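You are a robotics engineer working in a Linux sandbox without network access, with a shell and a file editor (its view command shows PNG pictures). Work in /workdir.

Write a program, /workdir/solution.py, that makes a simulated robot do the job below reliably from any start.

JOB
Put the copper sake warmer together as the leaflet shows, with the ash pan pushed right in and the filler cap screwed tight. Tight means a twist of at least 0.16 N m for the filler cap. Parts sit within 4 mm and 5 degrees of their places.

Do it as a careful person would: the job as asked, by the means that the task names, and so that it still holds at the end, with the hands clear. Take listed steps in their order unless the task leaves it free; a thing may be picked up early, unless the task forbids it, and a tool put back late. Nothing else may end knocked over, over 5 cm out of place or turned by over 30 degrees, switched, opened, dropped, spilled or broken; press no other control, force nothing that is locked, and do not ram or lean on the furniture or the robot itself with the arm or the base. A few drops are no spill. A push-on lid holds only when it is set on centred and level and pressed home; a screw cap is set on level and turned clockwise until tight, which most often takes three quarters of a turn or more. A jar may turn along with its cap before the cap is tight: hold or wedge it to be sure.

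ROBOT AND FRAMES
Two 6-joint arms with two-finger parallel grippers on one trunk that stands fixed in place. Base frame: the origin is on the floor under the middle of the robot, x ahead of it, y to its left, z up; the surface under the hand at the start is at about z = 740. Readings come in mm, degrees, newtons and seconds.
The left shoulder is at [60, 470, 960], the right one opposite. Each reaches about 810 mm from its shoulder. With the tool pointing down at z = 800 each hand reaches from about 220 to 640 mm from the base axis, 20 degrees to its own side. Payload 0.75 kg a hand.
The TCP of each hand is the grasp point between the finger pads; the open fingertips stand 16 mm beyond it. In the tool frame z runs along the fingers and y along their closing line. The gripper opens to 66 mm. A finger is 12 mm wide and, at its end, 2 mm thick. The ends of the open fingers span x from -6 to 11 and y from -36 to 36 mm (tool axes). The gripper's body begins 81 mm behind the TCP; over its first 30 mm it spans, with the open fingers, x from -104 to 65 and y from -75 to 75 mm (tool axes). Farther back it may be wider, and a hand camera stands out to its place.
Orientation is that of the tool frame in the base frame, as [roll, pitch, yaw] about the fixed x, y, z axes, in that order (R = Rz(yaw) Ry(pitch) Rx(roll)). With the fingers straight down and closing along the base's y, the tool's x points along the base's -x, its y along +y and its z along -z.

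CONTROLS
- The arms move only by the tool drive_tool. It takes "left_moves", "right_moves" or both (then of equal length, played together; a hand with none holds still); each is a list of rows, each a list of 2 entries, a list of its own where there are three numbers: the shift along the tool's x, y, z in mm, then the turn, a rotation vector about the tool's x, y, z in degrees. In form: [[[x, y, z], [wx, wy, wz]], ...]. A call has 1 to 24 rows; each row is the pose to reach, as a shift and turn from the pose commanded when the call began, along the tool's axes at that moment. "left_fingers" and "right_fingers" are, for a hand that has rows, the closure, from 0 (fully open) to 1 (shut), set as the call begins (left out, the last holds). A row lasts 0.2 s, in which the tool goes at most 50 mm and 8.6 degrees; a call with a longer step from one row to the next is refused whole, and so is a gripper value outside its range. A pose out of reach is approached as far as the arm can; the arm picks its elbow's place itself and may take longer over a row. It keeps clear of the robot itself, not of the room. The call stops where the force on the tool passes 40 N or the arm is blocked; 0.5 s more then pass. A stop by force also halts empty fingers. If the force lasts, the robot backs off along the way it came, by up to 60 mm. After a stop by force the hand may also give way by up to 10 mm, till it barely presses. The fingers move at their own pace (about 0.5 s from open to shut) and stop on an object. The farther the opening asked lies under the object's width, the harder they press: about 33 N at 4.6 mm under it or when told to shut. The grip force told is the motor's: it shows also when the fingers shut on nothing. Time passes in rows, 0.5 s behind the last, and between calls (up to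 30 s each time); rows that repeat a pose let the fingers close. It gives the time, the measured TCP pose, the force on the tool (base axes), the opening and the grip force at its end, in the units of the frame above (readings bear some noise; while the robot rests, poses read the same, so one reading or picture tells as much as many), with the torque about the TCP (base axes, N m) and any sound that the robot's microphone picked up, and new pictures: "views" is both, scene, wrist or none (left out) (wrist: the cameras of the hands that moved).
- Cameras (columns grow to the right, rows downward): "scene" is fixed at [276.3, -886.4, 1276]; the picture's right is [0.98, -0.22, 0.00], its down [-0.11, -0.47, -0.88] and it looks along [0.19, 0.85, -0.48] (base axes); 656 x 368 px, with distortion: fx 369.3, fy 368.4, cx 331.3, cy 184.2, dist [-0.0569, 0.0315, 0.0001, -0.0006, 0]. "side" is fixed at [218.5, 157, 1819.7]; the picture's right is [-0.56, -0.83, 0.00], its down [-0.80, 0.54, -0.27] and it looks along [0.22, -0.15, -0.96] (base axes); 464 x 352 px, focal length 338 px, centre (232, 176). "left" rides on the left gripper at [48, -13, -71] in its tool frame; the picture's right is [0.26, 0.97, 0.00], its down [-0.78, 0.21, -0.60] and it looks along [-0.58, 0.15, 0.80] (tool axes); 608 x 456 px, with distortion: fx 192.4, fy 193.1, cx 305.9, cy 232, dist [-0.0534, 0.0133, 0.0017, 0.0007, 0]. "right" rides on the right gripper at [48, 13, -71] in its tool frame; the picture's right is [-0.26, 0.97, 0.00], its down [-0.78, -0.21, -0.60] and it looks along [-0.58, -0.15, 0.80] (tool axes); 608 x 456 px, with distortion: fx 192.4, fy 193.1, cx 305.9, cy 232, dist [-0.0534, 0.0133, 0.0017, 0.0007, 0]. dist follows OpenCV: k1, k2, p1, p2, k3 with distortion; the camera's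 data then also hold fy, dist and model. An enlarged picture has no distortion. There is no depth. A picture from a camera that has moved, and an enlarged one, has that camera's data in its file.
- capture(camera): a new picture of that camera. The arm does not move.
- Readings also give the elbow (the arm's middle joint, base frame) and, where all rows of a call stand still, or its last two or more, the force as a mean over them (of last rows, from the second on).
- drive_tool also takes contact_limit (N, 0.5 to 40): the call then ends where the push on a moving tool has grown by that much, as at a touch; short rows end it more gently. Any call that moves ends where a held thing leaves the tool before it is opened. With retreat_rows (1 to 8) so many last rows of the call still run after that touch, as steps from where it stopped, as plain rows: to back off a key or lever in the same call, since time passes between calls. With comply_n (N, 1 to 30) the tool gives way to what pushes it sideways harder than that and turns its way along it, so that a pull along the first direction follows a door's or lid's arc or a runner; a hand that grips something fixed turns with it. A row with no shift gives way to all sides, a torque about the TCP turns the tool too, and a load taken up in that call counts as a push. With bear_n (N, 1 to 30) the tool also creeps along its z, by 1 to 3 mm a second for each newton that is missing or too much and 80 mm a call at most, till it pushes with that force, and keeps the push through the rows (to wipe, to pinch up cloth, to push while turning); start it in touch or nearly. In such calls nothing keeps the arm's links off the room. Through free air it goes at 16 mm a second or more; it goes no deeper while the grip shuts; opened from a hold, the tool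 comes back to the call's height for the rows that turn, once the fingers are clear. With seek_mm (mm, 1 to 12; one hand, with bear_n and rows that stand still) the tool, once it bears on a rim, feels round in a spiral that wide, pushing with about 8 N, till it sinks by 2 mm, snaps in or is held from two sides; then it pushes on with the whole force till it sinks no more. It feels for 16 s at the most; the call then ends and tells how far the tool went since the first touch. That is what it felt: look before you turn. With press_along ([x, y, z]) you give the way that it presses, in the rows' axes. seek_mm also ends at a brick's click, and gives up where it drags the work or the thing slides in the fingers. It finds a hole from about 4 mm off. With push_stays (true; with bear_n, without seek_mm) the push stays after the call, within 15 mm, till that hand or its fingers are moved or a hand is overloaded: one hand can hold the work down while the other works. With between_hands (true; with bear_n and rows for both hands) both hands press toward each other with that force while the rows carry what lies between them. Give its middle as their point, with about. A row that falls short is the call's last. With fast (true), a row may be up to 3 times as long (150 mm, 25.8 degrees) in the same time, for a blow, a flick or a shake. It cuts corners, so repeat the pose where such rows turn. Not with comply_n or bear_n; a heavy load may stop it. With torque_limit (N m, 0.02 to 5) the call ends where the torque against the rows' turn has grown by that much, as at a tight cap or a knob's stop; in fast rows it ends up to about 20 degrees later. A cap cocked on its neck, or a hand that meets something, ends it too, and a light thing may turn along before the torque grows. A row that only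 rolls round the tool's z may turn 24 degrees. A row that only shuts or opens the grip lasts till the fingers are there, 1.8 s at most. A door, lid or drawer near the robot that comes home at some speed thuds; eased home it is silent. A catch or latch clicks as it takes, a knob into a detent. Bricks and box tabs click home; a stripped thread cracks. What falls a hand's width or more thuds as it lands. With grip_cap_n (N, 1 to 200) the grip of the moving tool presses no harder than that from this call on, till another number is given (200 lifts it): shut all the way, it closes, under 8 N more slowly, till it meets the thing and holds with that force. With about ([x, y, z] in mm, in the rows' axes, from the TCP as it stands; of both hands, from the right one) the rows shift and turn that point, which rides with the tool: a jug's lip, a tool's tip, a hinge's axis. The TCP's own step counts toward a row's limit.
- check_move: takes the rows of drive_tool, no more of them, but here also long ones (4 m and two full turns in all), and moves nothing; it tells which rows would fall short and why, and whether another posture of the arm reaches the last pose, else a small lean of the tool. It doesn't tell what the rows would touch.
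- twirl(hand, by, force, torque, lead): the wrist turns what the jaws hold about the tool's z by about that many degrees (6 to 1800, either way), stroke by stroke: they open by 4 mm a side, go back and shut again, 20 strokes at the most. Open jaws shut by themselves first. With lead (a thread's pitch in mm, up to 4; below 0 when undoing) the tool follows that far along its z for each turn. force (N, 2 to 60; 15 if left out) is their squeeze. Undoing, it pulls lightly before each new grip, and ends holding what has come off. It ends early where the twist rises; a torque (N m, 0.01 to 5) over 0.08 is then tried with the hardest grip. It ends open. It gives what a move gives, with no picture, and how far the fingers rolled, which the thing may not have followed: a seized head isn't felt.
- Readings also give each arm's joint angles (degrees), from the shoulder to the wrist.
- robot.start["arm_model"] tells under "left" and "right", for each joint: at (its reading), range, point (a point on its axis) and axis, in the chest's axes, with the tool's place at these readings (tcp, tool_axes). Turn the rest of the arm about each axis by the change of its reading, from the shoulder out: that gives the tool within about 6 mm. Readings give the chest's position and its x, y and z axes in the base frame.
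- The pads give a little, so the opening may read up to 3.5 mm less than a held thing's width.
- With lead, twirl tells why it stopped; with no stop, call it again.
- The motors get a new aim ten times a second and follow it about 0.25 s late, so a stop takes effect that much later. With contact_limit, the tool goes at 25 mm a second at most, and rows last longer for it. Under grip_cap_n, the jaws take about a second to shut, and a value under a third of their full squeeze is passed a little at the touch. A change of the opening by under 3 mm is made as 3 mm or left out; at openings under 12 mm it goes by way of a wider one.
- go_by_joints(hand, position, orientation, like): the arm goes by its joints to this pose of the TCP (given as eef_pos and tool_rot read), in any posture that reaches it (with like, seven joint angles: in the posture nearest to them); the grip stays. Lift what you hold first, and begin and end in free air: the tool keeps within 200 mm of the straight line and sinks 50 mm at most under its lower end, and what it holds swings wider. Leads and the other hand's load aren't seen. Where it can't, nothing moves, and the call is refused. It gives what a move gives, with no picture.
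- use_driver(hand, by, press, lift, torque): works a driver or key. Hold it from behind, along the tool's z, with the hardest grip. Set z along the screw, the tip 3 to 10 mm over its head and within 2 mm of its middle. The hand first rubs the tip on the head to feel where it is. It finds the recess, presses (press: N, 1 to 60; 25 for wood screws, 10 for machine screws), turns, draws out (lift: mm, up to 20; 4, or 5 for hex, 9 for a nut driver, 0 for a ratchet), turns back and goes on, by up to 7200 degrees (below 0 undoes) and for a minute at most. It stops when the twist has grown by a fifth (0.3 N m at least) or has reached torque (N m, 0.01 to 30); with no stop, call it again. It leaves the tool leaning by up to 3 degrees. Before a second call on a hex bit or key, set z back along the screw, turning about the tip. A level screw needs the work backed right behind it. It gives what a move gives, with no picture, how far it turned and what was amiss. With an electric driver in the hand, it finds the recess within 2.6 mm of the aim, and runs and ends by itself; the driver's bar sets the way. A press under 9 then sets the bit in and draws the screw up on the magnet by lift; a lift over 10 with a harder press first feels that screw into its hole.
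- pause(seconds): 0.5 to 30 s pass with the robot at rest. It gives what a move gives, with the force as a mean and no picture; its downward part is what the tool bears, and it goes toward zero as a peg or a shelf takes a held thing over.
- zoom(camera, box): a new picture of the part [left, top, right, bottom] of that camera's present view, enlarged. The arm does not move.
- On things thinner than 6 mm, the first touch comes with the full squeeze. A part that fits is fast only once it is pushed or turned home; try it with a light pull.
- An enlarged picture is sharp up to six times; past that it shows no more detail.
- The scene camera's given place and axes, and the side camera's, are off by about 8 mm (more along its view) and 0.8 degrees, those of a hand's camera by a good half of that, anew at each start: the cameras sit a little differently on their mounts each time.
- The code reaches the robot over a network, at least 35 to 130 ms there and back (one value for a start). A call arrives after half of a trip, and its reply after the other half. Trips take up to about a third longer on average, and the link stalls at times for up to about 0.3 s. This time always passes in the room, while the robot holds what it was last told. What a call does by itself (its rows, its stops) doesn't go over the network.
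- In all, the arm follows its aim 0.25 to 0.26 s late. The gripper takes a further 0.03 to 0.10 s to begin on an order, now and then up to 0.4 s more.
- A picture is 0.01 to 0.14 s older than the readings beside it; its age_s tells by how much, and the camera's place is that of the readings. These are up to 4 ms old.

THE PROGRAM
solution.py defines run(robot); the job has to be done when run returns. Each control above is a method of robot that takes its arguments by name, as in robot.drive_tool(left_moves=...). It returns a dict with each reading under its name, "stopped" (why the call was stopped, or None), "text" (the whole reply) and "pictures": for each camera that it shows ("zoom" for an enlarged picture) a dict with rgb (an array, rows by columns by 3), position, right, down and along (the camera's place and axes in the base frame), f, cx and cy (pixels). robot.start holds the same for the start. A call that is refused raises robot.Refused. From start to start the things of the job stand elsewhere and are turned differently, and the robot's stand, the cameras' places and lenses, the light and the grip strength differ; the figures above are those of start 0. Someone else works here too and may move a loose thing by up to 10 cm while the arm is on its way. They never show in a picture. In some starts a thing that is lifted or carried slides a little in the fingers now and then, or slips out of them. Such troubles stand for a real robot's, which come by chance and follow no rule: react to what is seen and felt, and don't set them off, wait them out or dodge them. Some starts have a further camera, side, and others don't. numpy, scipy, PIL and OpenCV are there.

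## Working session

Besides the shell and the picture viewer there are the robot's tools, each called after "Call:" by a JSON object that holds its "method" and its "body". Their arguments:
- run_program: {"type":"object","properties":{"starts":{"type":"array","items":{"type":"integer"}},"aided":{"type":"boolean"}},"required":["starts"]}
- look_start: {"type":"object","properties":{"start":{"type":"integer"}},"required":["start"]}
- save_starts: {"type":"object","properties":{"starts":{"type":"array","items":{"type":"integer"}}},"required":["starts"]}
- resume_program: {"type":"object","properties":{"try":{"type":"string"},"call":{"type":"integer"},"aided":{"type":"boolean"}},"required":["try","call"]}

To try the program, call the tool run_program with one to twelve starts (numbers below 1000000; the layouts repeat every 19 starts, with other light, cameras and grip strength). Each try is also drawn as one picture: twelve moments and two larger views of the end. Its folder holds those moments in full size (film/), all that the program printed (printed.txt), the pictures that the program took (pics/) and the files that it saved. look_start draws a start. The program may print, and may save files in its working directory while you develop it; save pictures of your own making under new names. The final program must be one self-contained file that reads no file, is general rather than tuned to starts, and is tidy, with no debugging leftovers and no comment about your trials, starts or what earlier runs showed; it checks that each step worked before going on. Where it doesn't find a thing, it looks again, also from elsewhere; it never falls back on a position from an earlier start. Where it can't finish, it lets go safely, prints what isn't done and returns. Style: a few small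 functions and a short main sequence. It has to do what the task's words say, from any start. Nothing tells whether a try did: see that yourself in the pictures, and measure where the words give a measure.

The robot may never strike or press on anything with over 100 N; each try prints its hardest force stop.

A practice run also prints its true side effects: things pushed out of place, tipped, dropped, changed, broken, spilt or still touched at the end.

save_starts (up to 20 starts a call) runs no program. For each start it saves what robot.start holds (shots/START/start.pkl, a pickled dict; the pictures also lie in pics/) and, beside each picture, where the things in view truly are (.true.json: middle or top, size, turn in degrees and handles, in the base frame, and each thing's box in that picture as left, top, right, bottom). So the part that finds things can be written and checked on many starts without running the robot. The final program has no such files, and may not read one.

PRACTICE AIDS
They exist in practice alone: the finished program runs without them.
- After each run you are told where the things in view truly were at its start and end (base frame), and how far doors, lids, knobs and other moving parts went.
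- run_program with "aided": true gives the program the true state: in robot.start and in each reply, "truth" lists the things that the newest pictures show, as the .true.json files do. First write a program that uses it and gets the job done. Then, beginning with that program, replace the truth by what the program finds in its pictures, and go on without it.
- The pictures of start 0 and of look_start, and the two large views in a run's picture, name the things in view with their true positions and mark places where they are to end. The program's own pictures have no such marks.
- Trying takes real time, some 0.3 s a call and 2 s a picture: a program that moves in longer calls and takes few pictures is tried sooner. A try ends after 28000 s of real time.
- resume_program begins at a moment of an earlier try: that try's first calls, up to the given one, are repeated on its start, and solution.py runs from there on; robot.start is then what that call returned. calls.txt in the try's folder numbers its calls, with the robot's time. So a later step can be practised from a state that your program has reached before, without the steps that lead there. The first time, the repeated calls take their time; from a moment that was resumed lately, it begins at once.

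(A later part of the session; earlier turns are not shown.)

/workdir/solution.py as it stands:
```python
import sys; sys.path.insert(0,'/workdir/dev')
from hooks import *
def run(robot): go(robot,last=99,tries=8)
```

```bash
cd /workdir && cat dev/final.sh && bash dev/final.sh; wc -l solution.py; awk 'length>120' solution.py | wc -l; grep -n "^import\|^from" solution.py; diff -r src dev/src_096 && echo same
```

```text
#!/bin/bash
cd /workdir/dev && python3 -c "import build; open('/workdir/solution.py','w').write(build.text())" && python3 -m py_compile /workdir/solution.py && wc -l /workdir/solution.py
1628 /workdir/solution.py
1628 solution.py
0
7:import itertools
8:from collections import namedtuple
9:from functools import partial
11:import cv2
12:import numpy as np
13:from numpy.linalg import inv, norm, solve
14:from scipy.spatial import ConvexHull
15:from scipy.spatial.transform import Rotation
same
```

```bash
cd /workdir && sed -n 1,520p solution.py
```

```text
"""Puts the copper sake warmer together with two soft arms and their hand cameras.

Lengths are in mm and angles in degrees. A pose is a 4 x 4 matrix; a twist is a shift and a
rotation vector. Every part is known by its edges. One Kalman filter holds the poses of the parts
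together with the errors of the arms' readings, and each picture corrects both.
"""
import itertools
from collections import namedtuple
from functools import partial

import cv2
import numpy as np
from numpy.linalg import inv, norm, solve
from scipy.spatial import ConvexHull
from scipy.spatial.transform import Rotation

TABLE = 740.0
UP = np.array([0.0, 0.0, 1.0])
TILTS, STEEP_TILTS = range(0, 50, 5), range(0, 70, 5)
RANDOM = np.random.default_rng(0)


class Setback(Exception):
    """Something did not go as it should."""


class Missing(Setback):
    """A part has to be looked for anew."""
    reason = "is not where it was"

    def __init__(self, part):
        super().__init__(f"the {part.name} {self.reason}")
        self.part = part


class Unreachable(Missing):
    """There is no way to take a part where it seems to be."""
    reason = "is out of reach"


# ---------------------------------------------------------------- geometry

def pose(shift=(0, 0, 0), turn=(0, 0, 0)):
    T = np.eye(4)
    T[:3, :3] = cv2.Rodrigues(np.radians(np.array(turn, float)))[0]
    T[:3, 3] = shift
    return T


def rotvec(T):
    return Rotation.from_matrix(T[:3, :3]).as_rotvec(degrees=True)


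def apply(T, points):
    return np.asarray(points, float) @ T[:3, :3].T + T[:3, 3]


def unit(v):
    return v / (norm(v, axis=-1, keepdims=True) + 1e-9)


def heading(v):
    return np.degrees(np.arctan2(v[1], v[0]))


def tilt_of(T):
    return np.degrees(np.arccos(-T[2, 2].clip(-1, 1)))


def nudge(d):
    return pose(d[:3], d[3:])


def gap(A, B):
    """The twist from A to B, in the axes of A."""
    D = inv(A) @ B
    return np.r_[D[:3, 3], rotvec(D)]


def twist(A, B):
    """The twist from A to B, in base axes."""
    return np.r_[B[:3, 3] - A[:3, 3], rotvec(B @ inv(A))]


def twisted(T, d):
    out = pose(turn=d[3:]) @ T
    out[:3, 3] = T[:3, 3] + d[:3]
    return out


def raised(T, height):
    return pose(UP * height) @ T


def adjoint(T):
    """Maps a twist in the frame T to the same motion in the frame above it."""
    R = T[:3, :3]
    return np.block([[R, np.radians(np.cross(T[:3, 3], R.T).T)], [0 * R, R]])


def around(point, reach):
    return point + reach * np.vstack([np.eye(3), -np.eye(3)])


def outside(outline, points):
    """How far the nearest of some points lies outside the convex outline of others, seen from above."""
    hull = cv2.convexHull(outline[:, :2].astype(np.float32))
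    return -max(cv2.pointPolygonTest(hull, point[:2], True) for point in np.atleast_2d(points).astype(float).tolist())


def best(scored):
    """The pair of a score and a choice with the highest score."""
    return max(scored, key=lambda pair: pair[0], default=(-np.inf, None))


# ---------------------------------------------------------------- shapes

class Shape:
    """Edge points with their steps along the edge, round rods, and convex solids that hide things."""

    def __init__(self, step=2.5):
        self.step, self.solids = step, []
        self.edges, self.rods, self.corners = np.zeros((0, 6)), np.zeros((0, 8)), np.zeros((0, 3))

    def line(self, *points, r=0, taper=0):
        for a, b in zip(np.array(points, float), np.array(points[1:], float)):
            n = int(norm(b - a) / self.step) + 1
            gone = (np.arange(n)[:, None] + 0.5) / n * (b - a)
            along = np.c_[a + gone, np.tile((b - a) / n, (n, 1))]
            if r:
                self.rods = np.vstack([self.rods, np.c_[along, r + taper * norm(gone, axis=1), np.full(n, taper)]])
            else:
                self.edges = np.vstack([self.edges, along])
        return self

    def ring(self, r, z, x=0, y=0):
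        a = np.linspace(0, 2 * np.pi, max(12, int(2 * np.pi * r / self.step)), endpoint=False)
        c, s = r * np.cos(a), r * np.sin(a)
        self.edges = np.vstack([self.edges, np.c_[x + c, y + s, z + 0 * a, -s * a[1], c * a[1], 0 * a]])
        return self

    def rect(self, x0, x1, y0, y1, z, r=0):
        return self.line((x0, y0, z), (x1, y0, z), (x1, y1, z), (x0, y1, z), (x0, y0, z), r=r)

    def panel(self, x0, x1, y, z0, z1):
        return self.line((x0, y, z0), (x1, y, z0), (x1, y, z1), (x0, y, z1), (x0, y, z0))

    def solid(self, points):
        self.corners = np.vstack([self.corners, points])
        self.solids.append(np.unique(ConvexHull(points).equations.round(4), axis=0))
        return self

    def block(self, x0, x1, y0, y1, z0, z1):
        return self.solid(list(itertools.product((x0, x1), (y0, y1), (z0, z1))))

    def box(self, x0, x1, y0, y1, z0, z1, foot=True):
        for x, y in itertools.product((x0, x1), (y0, y1)):
            self.line((x, y, z0), (x, y, z1))
        if foot:
            self.rect(x0, x1, y0, y1, z0)
        return self.rect(x0, x1, y0, y1, z1).block(x0, x1, y0, y1, z0, z1)

    def rounded(self, x0, x1, y0, y1, z0, z1, r):
        x0, x1, y0, y1, z0, z1 = x0 + r, x1 - r, y0 + r, y1 - r, z0 + r, z1 - r
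        for x, y in itertools.product((x0, x1), (y0, y1)):
            self.line((x, y, z0), (x, y, z1), r=r)
        self.rect(x0, x1, y0, y1, z0, r).rect(x0, x1, y0, y1, z1, r)
        return self.solid(np.vstack([around(corner, r) for corner in itertools.product((x0, x1), (y0, y1), (z0, z1))]))

    def drum(self, r, z0, z1, x=0, y=0, taper=0):
        self.line((x, y, z0), (x, y, z1), r=r, taper=taper)
        a, ends = np.arange(20) * np.pi / 10, ((r, z0), (r + taper * (z1 - z0), z1))
        return self.solid(np.vstack([np.c_[x + r * np.cos(a), y + r * np.sin(a), z + 0 * a] for r, z in ends]))

    def stress(self, feature):
        """Adds the edges of a small feature so often that it counts beside the long ones."""
        self.edges = np.vstack([self.edges] + [feature.edges] * 4)
        self.rods = np.vstack([self.rods] + [feature.rods] * 4)
        return self

    def moved(self, T):
        """A copy of the shape at the pose T."""
        shape = Shape()
        shape.corners, shape.solids = apply(T, self.corners), [planes @ inv(T) for planes in self.solids]
        shape.edges, shape.rods = (np.c_[apply(T, rows[:, :3]), rows[:, 3:6] @ T[:3, :3].T, rows[:, 6:]]
                                   for rows in (self.edges, self.rods))
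        return shape

    def outline(self, eye):
        """The edge points, with the rods' sides as they are seen from eye."""
        points, steps, r, taper = np.hsplit(self.rods, [3, 6, 7])
        aside, rise = np.cross(unit(steps), eye - points), (unit(steps) * (eye - points)).sum(1, keepdims=True)
        lean = np.clip((r + taper * rise) / norm(aside, axis=1, keepdims=True), -1, 1)
        toward = np.cross(unit(aside), unit(steps))
        sides = [lean * toward + side * np.sqrt(1 - lean ** 2) * unit(aside) for side in (1, -1)]
        flare = taper * norm(steps, axis=1, keepdims=True)
        return np.vstack([self.edges] + [np.c_[points + r * out, steps + flare * out] for out in sides])

    def distance(self, points):
        return np.min([(points @ planes[:, :3].T + planes[:, 3]).max(1) for planes in self.solids], 0)

    def hides(self, points, eye, margin):
        hidden = np.zeros(len(points), bool)
        for planes in self.solids:
            a = points @ planes[:, :3].T + planes[:, 3] - margin
            b = planes[:, :3] @ eye + planes[:, 3] - margin
            t = a / (a - b + 1e-12)
            enter = np.where(a > 0, np.where(b > 0, 2, t), 0).max(1)
            hidden |= enter < np.where((b > 0) & (a <= 0), t, 1).min(1)
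        return hidden


FIRE_HOLE, NECK, BATH, TOP = -72.0, 165.5, 52.1, 126.0
LEGS = list(itertools.product((-22, 22), (-50.1, 50.1)))
WELLS, PROBE_HOLE = ((-33, 23.7), (33, 23.7)), (36, -37.3)


def body_shape():
    shape = Shape(4).box(-125.2, 125.2, -70, 70, 0, TOP, foot=False).rect(-12.2, 116.6, -61.9, 61.9, TOP)
    shape.ring(28.7, TOP, FIRE_HOLE).panel(-107.8, -36.3, -70, 11.4, 38.7)
    shape.panel(17, 87.1, -70, 49.3, 85.3).panel(19.3, 84.8, -70, 51.6, 83)
    for x, y in LEGS:
        shape.ring(3.4, TOP, FIRE_HOLE + x, y)
    shape.drum(10.5, TOP, 137, NECK).ring(9.4, 138.2, NECK).drum(15, 121, TOP, NECK).ring(15, TOP, NECK)
    return shape.block(125, NECK + 13, -12, 12, 70, 121)


def pan_shape():
    shape = Shape().rect(-32.1, 32.1, -19.2, 70.6, 24.6).panel(-31.8, 31.8, 77.3, 0, 24.6)
    for x, z in itertools.product((-35.4, 35.4), (0, 24.6)):
        shape.line((x, -22.6, z), (x, 74, z))
    plan = ((35.4, -22.6), (35.4, 74), (31.8, 77.3))
    shape.solid([(side * x, y, z) for side in (-1, 1) for x, y in plan for z in (0, 24.6)])
    return shape.box(-40, 40, -25.4, -22.6, 0, 30.8).rounded(-8, 8, -70, -25.4, 0, 24.1, 2.9)


def pot_shape():
    return Shape().drum(28, 1, 75.5).ring(28, 75.5).ring(23.3, 76).ring(28, 1)


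def briquette_shape():
    return Shape().drum(22.1, 0, 45.7).ring(22.1, 45.7).ring(22.1, 0).ring(2.8, 45.7)


def grill_shape():
    shape = Shape().box(-27, 27, -56, 56, 54, 64).rect(-22, 22, -45.1, 45.1, 64)
    for x, y in LEGS:
        shape.drum(2.85, 0.5, 54, x, y).ring(2.4, 0.5, x, y)
    return shape


def cover_shape(seated=False):
    """The rim of the seated cover is copper on copper and does not show."""
    shape = (Shape.block if seated else Shape.box)(Shape(), -68.8, 68.8, -66.9, 66.9, 7.6, 10)
    shape.rounded(-44, -1.2, -35.9, -22.3, 10, 33.3, 2.5).ring(24.8, 10, *WELLS[0]).ring(24.8, 10, *WELLS[1])
    return shape.stress(Shape().ring(3, 10, *PROBE_HOLE))


def beaker_shape():
    return Shape().drum(24, 1.5, 115.7).ring(24, 115.7).ring(21, 116).ring(24, 1.5)


def lid_shape():
    return Shape(2).drum(25, 7, 11).ring(25, 7).ring(25, 11).ring(23, 13).drum(7, 13, 27).ring(7, 13).ring(6, 29)


def thermometer_shape():
    shape = Shape(2).drum(18, 70, 83).ring(17.8, 70).ring(18, 83).ring(15.8, 84).drum(2.45, 4, 70)
    return shape.stress(Shape().drum(0.6, 0, 4, taper=0.46)).block(-0.5, 0.5, -0.5, 0.5, 0, 4)


def cap_shape():
    return Shape(2).drum(15.9, 1, 17).ring(15.9, 1).ring(15.9, 17).ring(13.9, 19)


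def finger_shape(opening):
    shape = Shape(1.5)
    for side in (-1, 1):
        def at(x, y, z):
            return x, side * (opening / 2 + y), z
        shape.line(at(-15.9, 3.5, -24.6), at(-2.8, 0, 16.4), at(7.3, 0, 16.4), at(16.1, 3.1, -24.6))
        shape.line(at(7.3, 1.1, 16.4), at(16.4, 17.3, -24.6))
        section = ((7.2, 16.3, 0.1, 1), (-2.7, 16.3, 0.1, 1), (19, -39, 4.4, 22.5), (-20, -39, 4.9, 22.5))
        shape.solid([at(x, y, z) for x, z, inner, outer in section for y in (inner, outer)])
        shape.solid([at(x, y, z) for x in (-25, 25) for y in (6, 32) for z in (-85, -42)])
    return shape.block(-30, 30, -75, 75, -125, -81)


def hand_points(opening):
    """Points on the outside of the fingers, the gripper's body, the camera and the wrist."""
    fingers = [(2 + x * (5 + 0.27 * back), side * (opening / 2 + y * (1 + 0.4 * back)), 16 - back)
               for back, x, y, side in itertools.product(range(0, 90, 11), (-1, 1), (0, 1), (-1, 1))]
    return np.array([*fingers, *itertools.product((-30, -10, 10, 30), range(-77, 78, 22), (-79, -103, -125)),
                     *itertools.product((48, 68), (-25, 0, 25), (-68, -95)),
                     *itertools.product(range(-106, -40, 15), range(-30, 31, 15), (-92, -118)),
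                     *itertools.product((-35, 35), (-35, 0, 35), range(-210, -140, 30))])


# ---------------------------------------------------------------- pictures

class View:
    """An undistorted picture, with the arm's reading at that moment."""

    def __init__(self, picture, arm):
        self.rgb, self.f, self.centre = picture["rgb"], picture["f"], np.array([picture["cx"], picture["cy"]])
        self.size = np.array(self.rgb.shape[1::-1])
        self.tone = cv2.GaussianBlur(np.log(self.rgb.astype(np.float32) + 25), (0, 0), 0.8)
        self.arm, self.reading, self.fields = arm, arm.latest, {}
        self.T = arm.camera.world

    def pixels(self, points):
        return points[..., :2] / np.maximum(points[..., 2:], 1) * self.f + self.centre

    def contains(self, points):
        pixels = self.pixels(points)
        return (points[..., 2] > 15) & (pixels > 3).all(-1) & (pixels < self.size - 4).all(-1)

    def shows(self, points):
        """Whether points of the base frame lie in the picture, short of the fingers."""
        points = apply(inv(self.T), points)
        return self.contains(points) & (points[..., 1] < -0.1 * points[..., 2])

    def field(self, blur):
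        if blur not in self.fields:
            self.fields[blur] = edge_field(self.tone, blur)
        return self.fields[blur]

    def linearise(self, edges, T):
        """The pixels of edge points, the normals and weights there, and the pixels' change with a twist of T."""
        points = apply(T, edges[:, :3])
        slope = np.concatenate([np.tile(np.eye(2), (len(points), 1, 1)), -points[:, :2, None] / points[:, 2:, None]], 2)
        slope = slope * self.f / points[:, 2:, None] @ T[:3, :3]
        tangents = (slope @ edges[:, 3:, None])[..., 0]
        change = np.concatenate([slope, np.radians(np.cross(edges[:, None, :3], slope))], 2)
        return self.pixels(points), unit(tangents[:, ::-1] * [1, -1]), np.minimum(1, norm(tangents, axis=1) / 5), change


def sample(image, pixels):
    return cv2.remap(image, pixels.astype(np.float32), None, cv2.INTER_LINEAR, borderMode=cv2.BORDER_REPLICATE)


def doubled(normals):
    """Directions with their angle doubled, so that opposite ones count alike."""
    return np.stack([normals[..., 0] ** 2 - normals[..., 1] ** 2, 2 * normals[..., 0] * normals[..., 1]], -1)


def edge_field(tone, blur):
    smooth = cv2.GaussianBlur(tone, (0, 0), blur)
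    gradient = np.stack([cv2.Sobel(smooth, -1, 1, 0), cv2.Sobel(smooth, -1, 0, 1)], -1) / 8
    return doubled(gradient).sum(2) / ((gradient ** 2).sum((2, 3))[..., None] + 0.0015 / blur ** 1.5)


def visible(view, shape, T, screens):
    """The edge points of a shape at T, in the camera's frame, that none of the screens hides."""
    eye = inv(T)[:3, 3]
    edges = shape.outline(eye)
    edges = edges[view.contains(apply(T, edges[:, :3]))]
    edges = edges[~shape.hides(edges[:, :3], eye, -0.15)]
    for screen, back in screens:
        edges = edges[~screen.hides(apply(back @ T, edges[:, :3]), back[:3, 3], 1.5)]
    return edges


def guesses(view, edges, T, spread, count):
    """Twists of T, drawn from the covariance spread, at which the edges lie best on the picture's."""
    pixels, normals, weights, change = view.linearise(edges[::len(edges) // 150 + 1], T)
    scatter = np.linalg.cholesky(spread + 1e-9 * np.eye(6))
    change = change @ scatter
    blurred = np.sqrt((change ** 2).sum((1, 2)).mean())
    leaders = np.zeros((1, 6))
    for width in (1.2, 0.4, 0.15):
        drawn = np.vstack([leaders, np.resize(leaders, (1500, 6)) + RANDOM.normal(0, width, (1500, 6))])
        field = view.field(int(np.clip(blurred * width / 7, 1, 4)))
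        found = sample(field, pixels + (drawn @ change.reshape(-1, 6).T).reshape(len(drawn), -1, 2))
        merit = np.einsum("ijk,jk->i", found, doubled(normals) * weights[:, None]) / weights.sum()
        leaders = drawn[np.argsort(0.002 * (drawn ** 2).sum(1) - merit)[:300]]
        across = leaders @ np.einsum("ij,ijk->ki", normals, change)
        kept = [0]
        for k in range(len(leaders)):
            if len(kept) < 15 and abs(across[kept] - across[k]).mean(1).min() > 2:
                kept.append(k)
        leaders = leaders[kept]
    return leaders[:count] @ scatter.T


def edge_peaks(view, pixels, normals, reach):
    """Places and strengths of the picture's edges along each normal."""
    steps = np.arange(-reach - 2, reach + 3)[:, None] * normals[:, None] + pixels[:, None]
    aside = normals[:, None, ::-1] * [1, -1]
    left, right = (sum(sample(view.tone, steps + side * k * aside) for k in (0.7, 2.3)) / 2 for side in (-1, 1))
    slope = norm((left + right)[:, 2:] - (left + right)[:, :-2], axis=2) / 4
    slant = norm(left - right, axis=2)[:, 2:-2] / 3
    a, b, c = slope[:, :-2], slope[:, 1:-1], slope[:, 2:]
    peak = (b >= a) & (b > c)
    places = np.arange(-reach, reach + 1) + peak * 0.5 * (a - c) / np.minimum(a - 2 * b + c, -1e-9)
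    return places, peak * b ** 2 / (b ** 2 + 0.02 ** 2 + 5 * slant ** 2)


def fit(view, edges, T, prior, spread, scales):
    """Pulls the edges onto the picture's. Gives the pose, the share that matches, and the information won."""
    stiffness = inv(spread + 1e-9 * np.eye(6))
    fine = max(0.7, 0.25 * view.f / np.median(apply(T, edges[:, :3])[:, 2]))
    for scale in np.array(scales) * fine:
        pixels, normals, weights, change = view.linearise(edges, T)
        places, strengths = edge_peaks(view, pixels, normals, int(2.5 * scale) + 2)
        J, d, pull = np.einsum("ij,ijk->ik", normals, change), np.zeros(6), stiffness @ gap(T, prior)
        for _ in range(4):
            miss = places - (J @ d)[:, None]
            near = strengths * np.exp(-0.5 * (miss / scale) ** 2)
            weighted = J.T * weights / (near.sum(1) + 0.25) / (3 * scale ** 2)
            information = weighted * near.sum(1) @ J
            d = solve(stiffness + information, pull + weighted @ (near * places).sum(1))
        T = T @ nudge(d)
    matched = (strengths * np.exp(-0.5 * (miss / (1.4 * fine)) ** 2)).max(1)
    facing = weights[:, None] * (1.1 + doubled(normals) @ unit(np.array([[1, 0], [1, 1], [0, 1], [-1, 1]])).T)
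    facing = np.c_[facing, 2.2 * weights[:, None] - facing]
    return T, (np.average(matched, weights=weights) + (matched @ facing / facing.sum(0)).min()) / 2, information


def best_fit(view, shape, prior, spread, screens, least=25):
    """The best of several fits round the prior, or None if too few of the shape's edge points are in view."""
    edges = visible(view, shape, prior, screens)
    if len(edges) < least:
        return None
    scales = np.minimum((3, 2, 1.3, 1), 1 + np.sqrt(np.trace(spread[:3, :3])) / 2)
    fits = [fit(view, edges, prior @ nudge(d), prior, spread, scales) for d in guesses(view, edges, prior, spread, 4)]
    stiffness = inv(spread + 1e-9 * np.eye(6))
    T = max(fits, key=lambda f: f[1] - 0.002 * gap(prior, f[0]) @ stiffness @ gap(prior, f[0]))[0]
    edges = visible(view, shape, T, screens)
    return fit(view, edges, T, prior, spread, (1.3, 1, 1)) if len(edges) >= least else None


def top_view(views, height, corner, size, blur):
    """The views' edges laid onto a level plane, in cells of 2 mm."""
    x, y = np.meshgrid(*(corner[k] + 2.0 * np.arange(size[k]) for k in (0, 1)))
    grid = np.stack([x, y, 0 * x + height], -1)
    total, count = 0, 0
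    for view in views:
        points = apply(inv(view.T), grid)
        weight = view.shows(grid) * np.minimum(1, view.f / 0.7 / np.maximum(points[..., 2], 1)) ** 2
        total = total + weight[..., None] * edge_field(sample(view.tone, view.pixels(points)), blur)
        count = count + weight[..., None]
    return (total / (count + 0.5)).astype(np.float32)


def table_ends(views, taken):
    """The y of the first long edge on either side of some points on the table."""
    y = np.arange(-900, 900, 2)
    strength = -top_view(views, TABLE, (260, y[0]), (170, len(y)), 3)[..., 0].mean(1).clip(None, 0)
    sides = y < taken[:, 1].min() - 50, y > taken[:, 1].max() + 50
    return [min(y[side & (strength >= 0.6 * strength[side].max())], key=abs) for side in sides]


def spots(views, part, corner, size, blur=1):
    """Poses on the table where the part's top edges show in the views, the best first."""
    field = top_view(views, TABLE + part.foot + part.level, corner, size, blur)
    edges = part.plan
    half = int(norm(edges[:, :2], axis=1).max() / 2) + 2
    yaws = np.arange(0, part.period, 120 * blur / half) if part.period else [0]
    merit, turn = np.full(field.shape[:2], -1.0), np.zeros(field.shape[:2])
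    for yaw in yaws:
        R = pose(turn=UP * yaw)[:2, :2]
        columns, rows = (edges[:, :2] @ R.T / 2 + half).round().astype(int).T
        kernel = np.zeros((2 * half + 1, 2 * half + 1, 2), np.float32)
        np.add.at(kernel, (rows, columns), -doubled(unit(edges[:, 3:])[:, :2] @ R.T) / len(edges))
        score = sum(cv2.filter2D(field[..., k], -1, kernel[..., k], borderType=cv2.BORDER_CONSTANT) for k in (0, 1))
        turn[score > merit] = yaw
        merit = np.maximum(merit, score)
    rows, columns = np.nonzero(merit == cv2.dilate(merit, np.ones((9, 9))))
    order = np.argsort(-merit[rows, columns])[:25]
    return [(merit[r, c], pose((corner[0] + 2 * c, corner[1] + 2 * r, TABLE + part.foot), UP * turn[r, c]))
            for r, c in zip(rows[order], columns[order])]


# ---------------------------------------------------------------- what is where

TURNS = [pose(turn=UP * yaw) for yaw in range(0, 360, 15)]
Hold = namedtuple("Hold", "point heading width opening tilts bank deeper", defaults=[STEEP_TILTS, 0, 0])
Stance = namedtuple("Stance", "frame level plan holds period tilts back", defaults=[360, range(-50, -20, 5), 0])


class Belief:
    """A Kalman filter over the errors of all its members."""

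    def __init__(self):
        self.P, self.members = np.zeros((0, 0)), []

    def join(self, member, doubt):
        member.span = slice(len(self.P), len(self.P) + len(doubt))
        self.members.append(member)
        self.P = np.pad(self.P, (0, len(doubt)))
        self.forget(member.span, doubt)

    def forget(self, span, doubt, keep=0.0):
        self.P[span] *= keep
        self.P[:, span] *= keep
        self.P[span, span] += (1 - keep ** 2) * np.diag(np.square(doubt, dtype=float))

    def learn(self, G, d, information, flaws):
        """Takes in a fit that moved a pose by the twist d. G: how the pose depends on the errors.

        flaws is the covariance of what even a sharp picture may be off by.
        """
        spread = G @ self.P @ G.T + 1e-9 * np.eye(6)
        gain = self.P @ G.T @ inv(np.eye(6) + information @ (spread + flaws))
        correction = gain @ (inv(spread) + information) @ d
        self.P = self.P - gain @ information @ G @ self.P
        self.P = (self.P + self.P.T) / 2
        for member in self.members:
            member.correct(correction[member.span])


class Thing:
    """A rigid thing with a pose in the frame of what carries it, or in the base frame."""

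    def __init__(self, belief, shape, carrier=None, T=pose(), doubt=(0,) * 6):
        self.belief, self.shape, self.carrier, self.T = belief, shape, carrier, T
        belief.join(self, doubt)

    @property
```

```bash
cd /workdir && sed -n 520,900p solution.py
```

```text
    @property
    def world(self):
        return self.T if self.carrier is None else self.carrier.world @ self.T

    def influence(self):
        """How the thing moves in the base frame with each error of the filter."""
        G = np.zeros((6, len(self.belief.P))) if self.carrier is None else self.carrier.influence()
        G[:, self.span] += adjoint(self.world)
        return G

    def correct(self, d):
        self.T = self.T @ nudge(d)

    def put(self, world, doubt, carrier=None):
        self.carrier, self.T = carrier, world if carrier is None else inv(carrier.world) @ world
        self.belief.forget(self.span, doubt)


class Part(Thing):
    """A part, which the given arm is to fit with its fingers at one of the tilts.

    level: height of the top edges; period: the turn after which it looks the same, 0 if round;
    foot: how high it stands over the table. Its first stance is upright; the others are fallen ones,
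    which fingers that lean back can turn by a quarter into the stance numbered back.
    """

    def __init__(self, name, arm, shape, level, holds, period=0, foot=0, tilts=TILTS):
        super().__init__(arm.belief, shape)
        self.name, self.arm, self.foot, self.upright, self.seated = name, arm, foot, shape, shape
        self.found, self.hold, self.origin, self.fallen, self.frame = False, None, None, None, pose()
        self.stances = [Stance(pose(), level, shape.edges[abs(shape.edges[:, 2] - level) < 3.5], holds, period, tilts)]
        self.assume(0)

    def assume(self, fallen):
        """Describes the part by the stance of this number."""
        if fallen != self.fallen:
            self.fallen, self.T = fallen, self.T @ self.frame @ inv(self.stances[fallen].frame)
            self.frame, self.level, self.plan, self.holds, self.period, self.tilts, self.back = self.stances[fallen]
            self.shape, self.turns = self.upright.moved(self.frame), TURNS[::self.period // 15 or 1]
            self.radius, self.height = norm(self.shape.corners[:, :2], axis=1).max(), self.shape.corners[:, 2].max()

    @property
    def corners(self):
        return apply(self.world, self.shape.corners)

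    def clearance(self, points):
        """How far points of the base frame keep off the part and the room under it."""
        return self.shape.distance(np.maximum(apply(inv(self.world), points), (-np.inf, -np.inf, self.level - 2)))

    def loosen(self, doubt):
        """Allows for a small move: on the table a slide, elsewhere also a lean."""
        free = 0.02 if self.carrier is None else 1
        spread = doubt * np.array([1, 1, free, free, free, bool(self.period) * min(1, 60 / self.radius)])
        self.belief.P[self.span, self.span] += np.diag(spread ** 2)

    def stand(self, world, doubt):
        """Says that the part stands on the table at about this pose."""
        upright = pose((*world[:2, 3], TABLE + self.foot), UP * heading(world[:, 0]))
        loose = 2 if self.foot else 0.1
        self.put(upright, (doubt, doubt, 2 * loose, loose, loose, min(doubt, 6) if self.period else 0.01))


def fallen_drum(part):
    """The stance of a tall round part on its side."""
    half, r, hold = part.height / 2, part.radius, part.holds[0]
    plan = Shape().rect(-half, half, -r, r, r).rect(-half, half, -r / 2, r / 2, r)
    holds = [Hold(UP * r, way, hold.width, hold.opening, range(least, 50), bank, 4)
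             for way, least in ((0, -50), (180, 0)) for bank in range(-30, 31, 15)]
    yield Stance(pose((-half, 0, r), (0, 90, 0)), r, plan.edges, holds)


def fallen_grill():
    """The stances of the grill on its side, where only a leg serves to right it, on its end and on its back."""
    def lying(turn, half, rise, slope, holds):
        lean, level = pose((22, 0, 0), (0, -slope, 0)) @ pose((-22, 0, 0)), 2 * rise - 3
        plan = Shape().rect(22, 32, -half - 5.5, half + 5.5, level)
        plan.rect(-32, 22, -half - 3, -half + 3, level).rect(-32, 22, half - 3, half + 3, level)
        holds = [hold._replace(point=apply(lean, hold.point)) for hold in holds]
        return Stance(lean @ pose((-32, 0, rise), (0, 90, 0)) @ turn, level, plan.moved(lean).edges, holds)

    def across(point):
        return [Hold(point, 0, 54, 66, range(-50, 40)), Hold(point, 180, 54, 66, range(30))]

    edge = [Hold((27, 0, 50), way, 10, 30) for way in (-90, 90)]
    legs = [Hold((-15, 50.1 * side, 47), 0, 5.5, 24, range(-45, 50), -side * bank)
            for side in (-1, 1) for bank in range(0, 50, 15)]
    feet = [Hold((-50.1, y, 52), way, 5.5, 24, TILTS) for y in (-22, 22) for way in range(0, 360, 45)]
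    quarter, rims = pose(turn=90 * UP), Shape().rect(-56, 56, -27, 27, 10).rect(-45, 45, -22, 22, 10).edges
    yield lying(pose(), 50, 27, 2.3, edge + legs)
    yield lying(quarter, 22, 56, 3.2, across((27, 0, 56)))
    yield Stance(pose(64 * UP, (0, 180, 0)) @ quarter, 10, rims, across(8 * UP) + feet, 180, back=2)


# ---------------------------------------------------------------- arms

def tool_pose(point, yaw, tilt):
    """The fingers at point, leaning by tilt toward the heading yaw, the camera behind them."""
    return pose(point, UP * yaw) @ pose(turn=(0, 180 - tilt, 0))


def camera_pose(picture):
    T = pose(picture["position"])
    T[:3, :3] = Rotation.from_matrix(np.c_[picture["right"], picture["down"], picture["along"]]).as_matrix()
    return T


class Arm:
    """An arm whose readings are off by errors of its joints, their sag, its stand, and a passing rest."""
    STEADY = (1.5, 1.5, 1.5, 3, 2.5, 3) + (0.1, 0.1, 0.3, 0.3) + (5, 5, 5, 1, 1, 0.01)
    PASSING = (0.7, 0.7, 0.7, 0.15, 0.15, 0.15)
    MOUNT = (3, 3, 6, 0.6, 0.6, 0.6)
    FRICTION = np.array([0.12, 0.3, 0.45, 0.12, 0.15, 0.12])
    GIVE = np.degrees(np.degrees(0.001 / np.array([43, 265, 227, 78, 37, 10])))
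    FLEX = np.array([0.4, 0.4, 0.4, 0.03, 0.03, 0.03])
    GAIN, TRUST = 20, 1.5

    def __init__(self, robot, belief, name):
        self.robot, self.belief, self.name = robot, belief, name
        model, picture = robot.start["arm_model"][name], robot.start["pictures"][name]
        joints = np.array(model["point"] + [model["tcp"]])[[1, 3, 5, 7]]
        self.shoulder = joints[0] + robot.start["chest position"]
        self.upper, self.fore, self.hand = norm(np.diff(joints, axis=0), axis=1)
        self.errors, self.reading, self.pressing = np.zeros(22), None, 0
        belief.join(self, self.STEADY + self.PASSING)
        self.note(robot.start)
        self.command, self.mount = self.reading, inv(self.reading) @ camera_pose(picture)
        self.lens = picture["f"], np.array([picture["cx"], picture["cy"]])
        self.picture_size, self.drawn = np.array(picture["rgb"].shape[1::-1]), self.opening
        self.camera = Thing(belief, None, self, self.mount, self.MOUNT)
        self.fingers = Thing(belief, finger_shape(self.opening), self, pose(), (1, 1, 1.5, 0.3, 0.3, 0.3))

    def note(self, reply):
        reading = pose(reply[self.name + "_eef_pos"])
        reading[:3, :3] = Rotation.from_euler("xyz", reply[self.name + "_tool_rot"], degrees=True).as_matrix()
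        roll, self.wrist = -np.sign(self.shoulder[1]) * np.array(reply[self.name + "_joint angles"])[[4, 6]]
        self.latest, self.opening = (reading, roll), reply[self.name + "_width"]
        self.recall(*self.latest)

    def recall(self, reading, roll):
        """Takes a tool pose and a forearm roll as the present ones; the passing errors fade with the way gone."""
        way = 0 if self.reading is None else norm(twist(self.reading, reading) * [1, 1, 1, 3, 3, 3])
        keep = np.exp(-way / 120)
        self.belief.forget(slice(self.span.stop - 6, self.span.stop), self.PASSING, keep)
        self.errors[-6:] *= keep
        self.reading, self.roll = reading, roll

    def limbs(self, T):
        """The elbow, which is up, the wrist, and the axis across the arm."""
        wrist = T[:3, 3] - self.hand * T[:3, 2]
        reach, out = norm(wrist - self.shoulder), unit(wrist - self.shoulder)
        across = unit(np.cross(UP, out))
        ahead = (self.upper ** 2 - self.fore ** 2 + reach ** 2) / 2 / reach
        rise = np.sqrt(max(self.upper ** 2 - ahead ** 2, 400))
        return self.shoulder + ahead * out + rise * np.cross(out, across), wrist, across

    def posture(self, T):
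        """The sine of the wrist's least bend on the way down to T, and the last joint's angle there."""
        elbow, wrist, across = self.limbs(T)
        axis = np.cross(unit(wrist - elbow), T[:3, 2])
        return norm(axis - min(0, axis @ across) * across), np.degrees(np.arccos(unit(axis) @ T[:3, 1]))

    def swivel(self, T):
        """How far the hand at T is turned out of the arm's plane, seen from above."""
        return (heading(T[:, 1]) - heading(T[:3, 3] - self.shoulder) + 90) % 360 - 180

    def neutral(self, T):
        """The hand high over the pose T, hanging in the arm's plane."""
        point = np.maximum(T[:3, 3], (-np.inf, -np.inf, 1030))
        return self.within_reach(tool_pose(point, heading(point - self.shoulder), 10))

    def jacobian(self, T):
        """The tool's twist for one degree of each joint."""
        elbow, wrist, across = self.limbs(T)
        forearm = unit(wrist - elbow)
        hinge, now = np.cross(forearm, T[:3, 2]), pose(turn=forearm * self.roll)[:3, :3] @ across
        axes = np.array([UP, across, across, forearm, unit(hinge * np.sign(hinge @ now) + 0.05 * now), T[:3, 2]])
        points = np.array([self.shoulder, self.shoulder, elbow, wrist, wrist, wrist])
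        return np.vstack([np.radians(np.cross(axes, T[:3, 3] - points)).T, axes.T])

    def error_model(self, reading):
        J = self.jacobian(reading)
        return np.c_[J, (J * J[2])[:, 1:5], adjoint(pose(self.shoulder - reading[:3, 3])), np.eye(6)]

    @property
    def world(self):
        return twisted(self.reading, self.error_model(self.reading) @ self.errors)

    @property
    def load(self):
        return next((part for part in self.belief.members if isinstance(part, Part) and part.carrier is self), None)

    def grips(self, part):
        return self.opening > part.hold.width - 4.5

    def influence(self):
        G = np.zeros((6, len(self.belief.P)))
        G[:, self.span] = adjoint(pose(self.world[:3, 3])) @ self.error_model(self.reading)
        return G

    def correct(self, d):
        self.errors += d

    def as_read(self, T):
        """What the arm will read when it truly stands at T."""
        guess = twisted(T, -self.error_model(T) @ self.errors)
        return twisted(T, -self.error_model(guess) @ self.errors)

    def slack(self, T):
        """How much farther the arm could stretch from the pose T."""
        wrist = T[:3, 3] - self.hand * T[:3, 2] - self.shoulder
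        return min(self.upper + self.fore - 6 - norm(wrist), norm(wrist[:2]) - 170)

    def within_reach(self, T):
        """The pose, drawn toward the shoulder as far as need be."""
        inward = pose(2 * unit((self.shoulder - T[:3, 3]) * [1, 1, 0]))
        while self.slack(T) < 0 and norm((T[:3, 3] - self.shoulder)[:2]) > 400:
            T = inward @ T
        return T

    def call(self, control, **arguments):
        reply = getattr(self.robot, control)(**arguments)
        for arm in self.belief.members:
            if isinstance(arm, Arm):
                arm.note(reply)
                if reply["stopped"]:
                    arm.command, arm.pressing = arm.reading, 0
        if abs(self.opening - self.drawn) > 0.3:
            self.fingers.shape, self.drawn = finger_shape(self.opening), self.opening
        return reply

    def send(self, poses, **options):
        rows = []
        for before, T in zip([self.command] + poses, poses):
            way = twist(before, T)
            steps = int(max(norm(way[:3]) / 48, norm(way[3:]) / 8.3)) + 1
            rows += [gap(self.command, twisted(before, way * (k + 1) / steps)) for k in range(steps)]
        self.command = poses[-1]
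        return self.call("drive_tool", **{self.name + "_moves": np.reshape(rows, (-1, 2, 3)).tolist()}, **options)

    def move(self, goal, speed=130, force=None):
        """Goes straight to a true pose. Without a force to exert, it has to get there."""
        start, way = self.world, twist(self.world, goal)
        legs = int(max(norm(way[:3]), 5.5 * norm(way[3:])) / (3.3 * speed)) + 1
        for leg in range(legs):
            aim = twisted(start, way * (leg + 1) / legs)
            stopped = self.glide(aim, speed, force)
            if self.load and not self.grips(self.load):
                raise Missing(self.load)
            if force is None and (stopped or norm(twist(self.world, aim)[:3]) > 30):
                raise Setback(f"the {self.name} arm does not get through")

    def glide(self, goal, speed, force):
        """One call's way. Each joint's aim leads it by its friction, and by the force to exert."""
        start, way = self.reading, twist(self.reading, self.as_read(goal))
        share = np.linspace(0, 1, min(21, int(max(norm(way[:3]), 5.5 * norm(way[3:])) / speed * 5 + 3)))
        path = [twisted(start, way * s) for s in share - 0.5 * np.sin(2 * np.pi * share) / (2 * np.pi)]
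        lead, aims, turned = solve(self.jacobian(start), twist(start, self.command)), [], 0
        for before, T in zip(path, path[1:]):
            J = self.jacobian(T)
            step, friction = solve(J, twist(before, T)), self.FRICTION + [0, 0.056 * abs(J[2, 1]), 0, 0, 0, 0]
            lead, turned = np.clip(lead + self.GAIN * step, -friction, friction), turned + step
            aims.append(twisted(T, J @ (lead if force is None else lead + self.GIVE * (force @ J[:3]))))
        if self.pressing or force is not None:
            pressing, passing = 0 if force is None else norm(force), slice(self.span.stop - 6, self.span.stop)
            self.belief.P[passing, passing] += np.diag(self.FLEX * (4 + abs(pressing - self.pressing))) ** 2
            self.pressing = pressing
        stopped = self.send(aims + aims[-1:])["stopped"]
        if force is None and not stopped:
            J = self.jacobian(self.reading)
            seen = np.clip(solve(J, twist(self.reading, self.command)), -friction, friction)
            trust = np.minimum(1, abs(turned) / self.TRUST)
            self.command = twisted(self.reading, J @ (seen + trust * (lead - seen)))
        return stopped

    def unwind(self):
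        """Takes a wrist that has turned over back to its usual posture, high over the table."""
        T = self.neutral(self.reading)
        orientation = Rotation.from_matrix(T[:3, :3]).as_euler("xyz", degrees=True).tolist()
        self.call("go_by_joints", hand=self.name, position=T[:3, 3].tolist(), orientation=orientation,
                  like=self.robot.start[self.name + "_joint angles"])
        self.command = self.reading

    def spin(self, angle, step=12, **options):
        """Turns the last joint alone, clockwise as seen from behind the fingers."""
        turns = [*np.linspace(0, angle, int(abs(angle) / step) + 2)[1:].tolist(), float(angle)]
        self.command = self.command @ pose(turn=UP * angle)
        rows = [[[0, 0, 0], [0, 0, turn]] for turn in turns]
        return self.call("drive_tool", **{self.name + "_moves": rows}, **options)

    def travel(self, goal, height):
        """Goes to a pose by way of the given height; a slanting hand goes higher, to keep its wrist bent.

        A wide turn passes through the neutral poses, as the shorter way round may lead into the last joint's stop.
        """
        start = self.world
        turn = self.swivel(goal) - self.swivel(start)
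        sweep = heading(goal[:3, 3] - self.shoulder) - heading(start[:3, 3] - self.shoulder)
        for T in (start, goal):
            if T is goal and max(abs(turn), abs(turn + sweep)) > 150:
                self.move(self.neutral(start))
                self.move(self.neutral(goal))
            rise = max(height, 680 + 7 * tilt_of(T)) - T[2, 3]
            if rise > 15:
                self.move(self.within_reach(raised(T, rise)))
        self.move(self.within_reach(goal))

    def grip(self, opening):
        self.send([self.command] * 4, **{self.name + "_fingers": float(np.clip(1 - opening / 66, 0, 1))})

    def view(self, points=None):
        """A picture enlarged onto some points of the base frame, or of all that lies before the fingers."""
        f, centre = self.lens
        middle, width = centre - [0, 0.42 * f], 2.1 * f
        if points is not None:
            seen = apply(inv(self.camera.world), points)
            pixels = np.clip(seen[:, :2] / np.maximum(seen[:, 2:], 20) * f + centre, 0, 2 * centre)
            middle = (pixels.min(0) + pixels.max(0)) / 2
            width = np.clip((np.ptp(pixels, axis=0) * [1, 4 / 3]).max() + 30, 100, 1.9 * centre[0])
        half = width * np.array([0.5, 0.375])
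        middle = np.clip(middle, half, np.maximum(half, self.picture_size - half))
        box = [int(edge) for edge in np.r_[middle - half, middle + half]]
        picture = self.robot.zoom(camera=self.name, box=box)["pictures"]["zoom"]
        self.latest = camera_pose(picture) @ inv(self.mount), self.roll
        self.recall(*self.latest)
        return View(picture, self)


# ---------------------------------------------------------------- looking

SAFE = 980  # a height at which the fingers clear everything
# Where the left hand takes its pictures, as x, y, z, yaw and tilt; the right hand mirrors it.
ROUND_A_PLACE = ((-50, 10, 1000, -10, 10), (-50, 70, 1000, -30, 0), (-50, -30, 1000, 15, 5))
STATIONS = ((430, 40, 1050, -10, 35), (370, 40, 1000, -35, 0), (520, 140, 1020, 15, 20),
            (400, 240, 1020, -45, 25), (550, 330, 1000, -10, 20), (370, 330, 1000, 10, 5))


class Scene:
    def __init__(self, robot):
        self.robot, self.belief, self.whim, self.ends = robot, Belief(), 0, None
        self.arms = self.left, self.right = left, right = [Arm(robot, self.belief, name) for name in ("left", "right")]
        walls = [Hold((-113, 6, 113), 90, 26, 46), Hold((121, -15, 110), 90, 8.6, 30)]
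        walls += [Hold((x, -66, 110), way, 8, 30) for x, way in ((2, 180), (40, 180), (20, 0), (60, 0))]
        handle = [Hold((0, y, 13), 90, 16, 34, tilts) for y, tilts in ((-44, range(15)), (-38, range(15, 70)))]
        frame = [Hold((0, y, 60), 90, 54, 66) for y in (0, -30)]
        legs = [Hold(apply(pose((-22, 50.1 * side, 17), way * UP), (2, 0, 0)), way, 5.5, 24, range(45, 70))
                for side in (-1, 1) for way in -side * np.arange(-5, 90, 10)]
        dial = [Hold((0, 0, 80), way, 36, 50) for way in range(0, 360, 10)]
        self.body = Part("body", right, body_shape(), TOP, walls, 360)
        self.cover = Part("bath cover", right, cover_shape(), 10, [Hold((-15, -28.8, 21), 180, 13.4, 34)], 360)
        self.pan = Part("ash pan", left, pan_shape(), 26, handle, 360, tilts=(20, 25, 30))
        self.grill = Part("grill", left, grill_shape(), 64, frame + legs, 180, tilts=range(0, 45, 5))
        self.pot = Part("fire pot", left, pot_shape(), 76, [Hold((0, 0, 70), 0, 56, 66)])
        self.beakers = [Part("beaker", right, beaker_shape(), 116, [Hold((0, 0, 103), 0, 48, 62)]) for _ in range(2)]
        self.lids = [Part("beaker lid", right, lid_shape(), 12, [Hold((0, 0, 23), 0, 14, 34)]) for _ in range(2)]
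        self.briquette = Part("briquette", left, briquette_shape(), 46, [Hold((0, 0, 42), 0, 44, 60)])
        self.thermometer = Part("thermometer", left, thermometer_shape(), 83, dial, foot=3.5, tilts=STEEP_TILTS)
        self.cap = Part("filler cap", right, cap_shape(), 18, [Hold((-2.2, 0, 11), 0, 32, 50)], tilts=[0])
        self.cover.seated, self.thermometer.turns = cover_shape(seated=True), [pose()]
        self.grill.stances += fallen_grill()
        for part in (self.pot, self.briquette, *self.beakers):
            part.stances += fallen_drum(part)
        self.parts = [member for member in self.belief.members if isinstance(member, Part)]

    def known(self):
        return [part for part in self.parts if part.found]

    def screens(self, arm, but):
        camera, things = arm.camera.world, self.known() + [self.left.fingers, self.right.fingers]
        return [(thing.shape, inv(thing.world) @ camera) for thing in things if thing is not but]

    def compare(self, view, thing, least=25):
        """Fits a thing in a view. Gives the share of its edges that match, and what there is to learn."""
        camera = view.arm.camera
        G = inv(adjoint(thing.world)) @ (thing.influence() - camera.influence())
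        prior = inv(camera.world) @ thing.world
        found = best_fit(view, thing.shape, prior, G @ self.belief.P @ G.T, self.screens(view.arm, thing), least)
        if found is None:
            return None, None
        depth = 0.004 * np.r_[inv(prior)[:3, 3], 0, 0, 0]
        return found[1], (G, gap(prior, found[0]), found[2], np.outer(depth, depth) + 0.05 ** 2 * np.eye(6))
```

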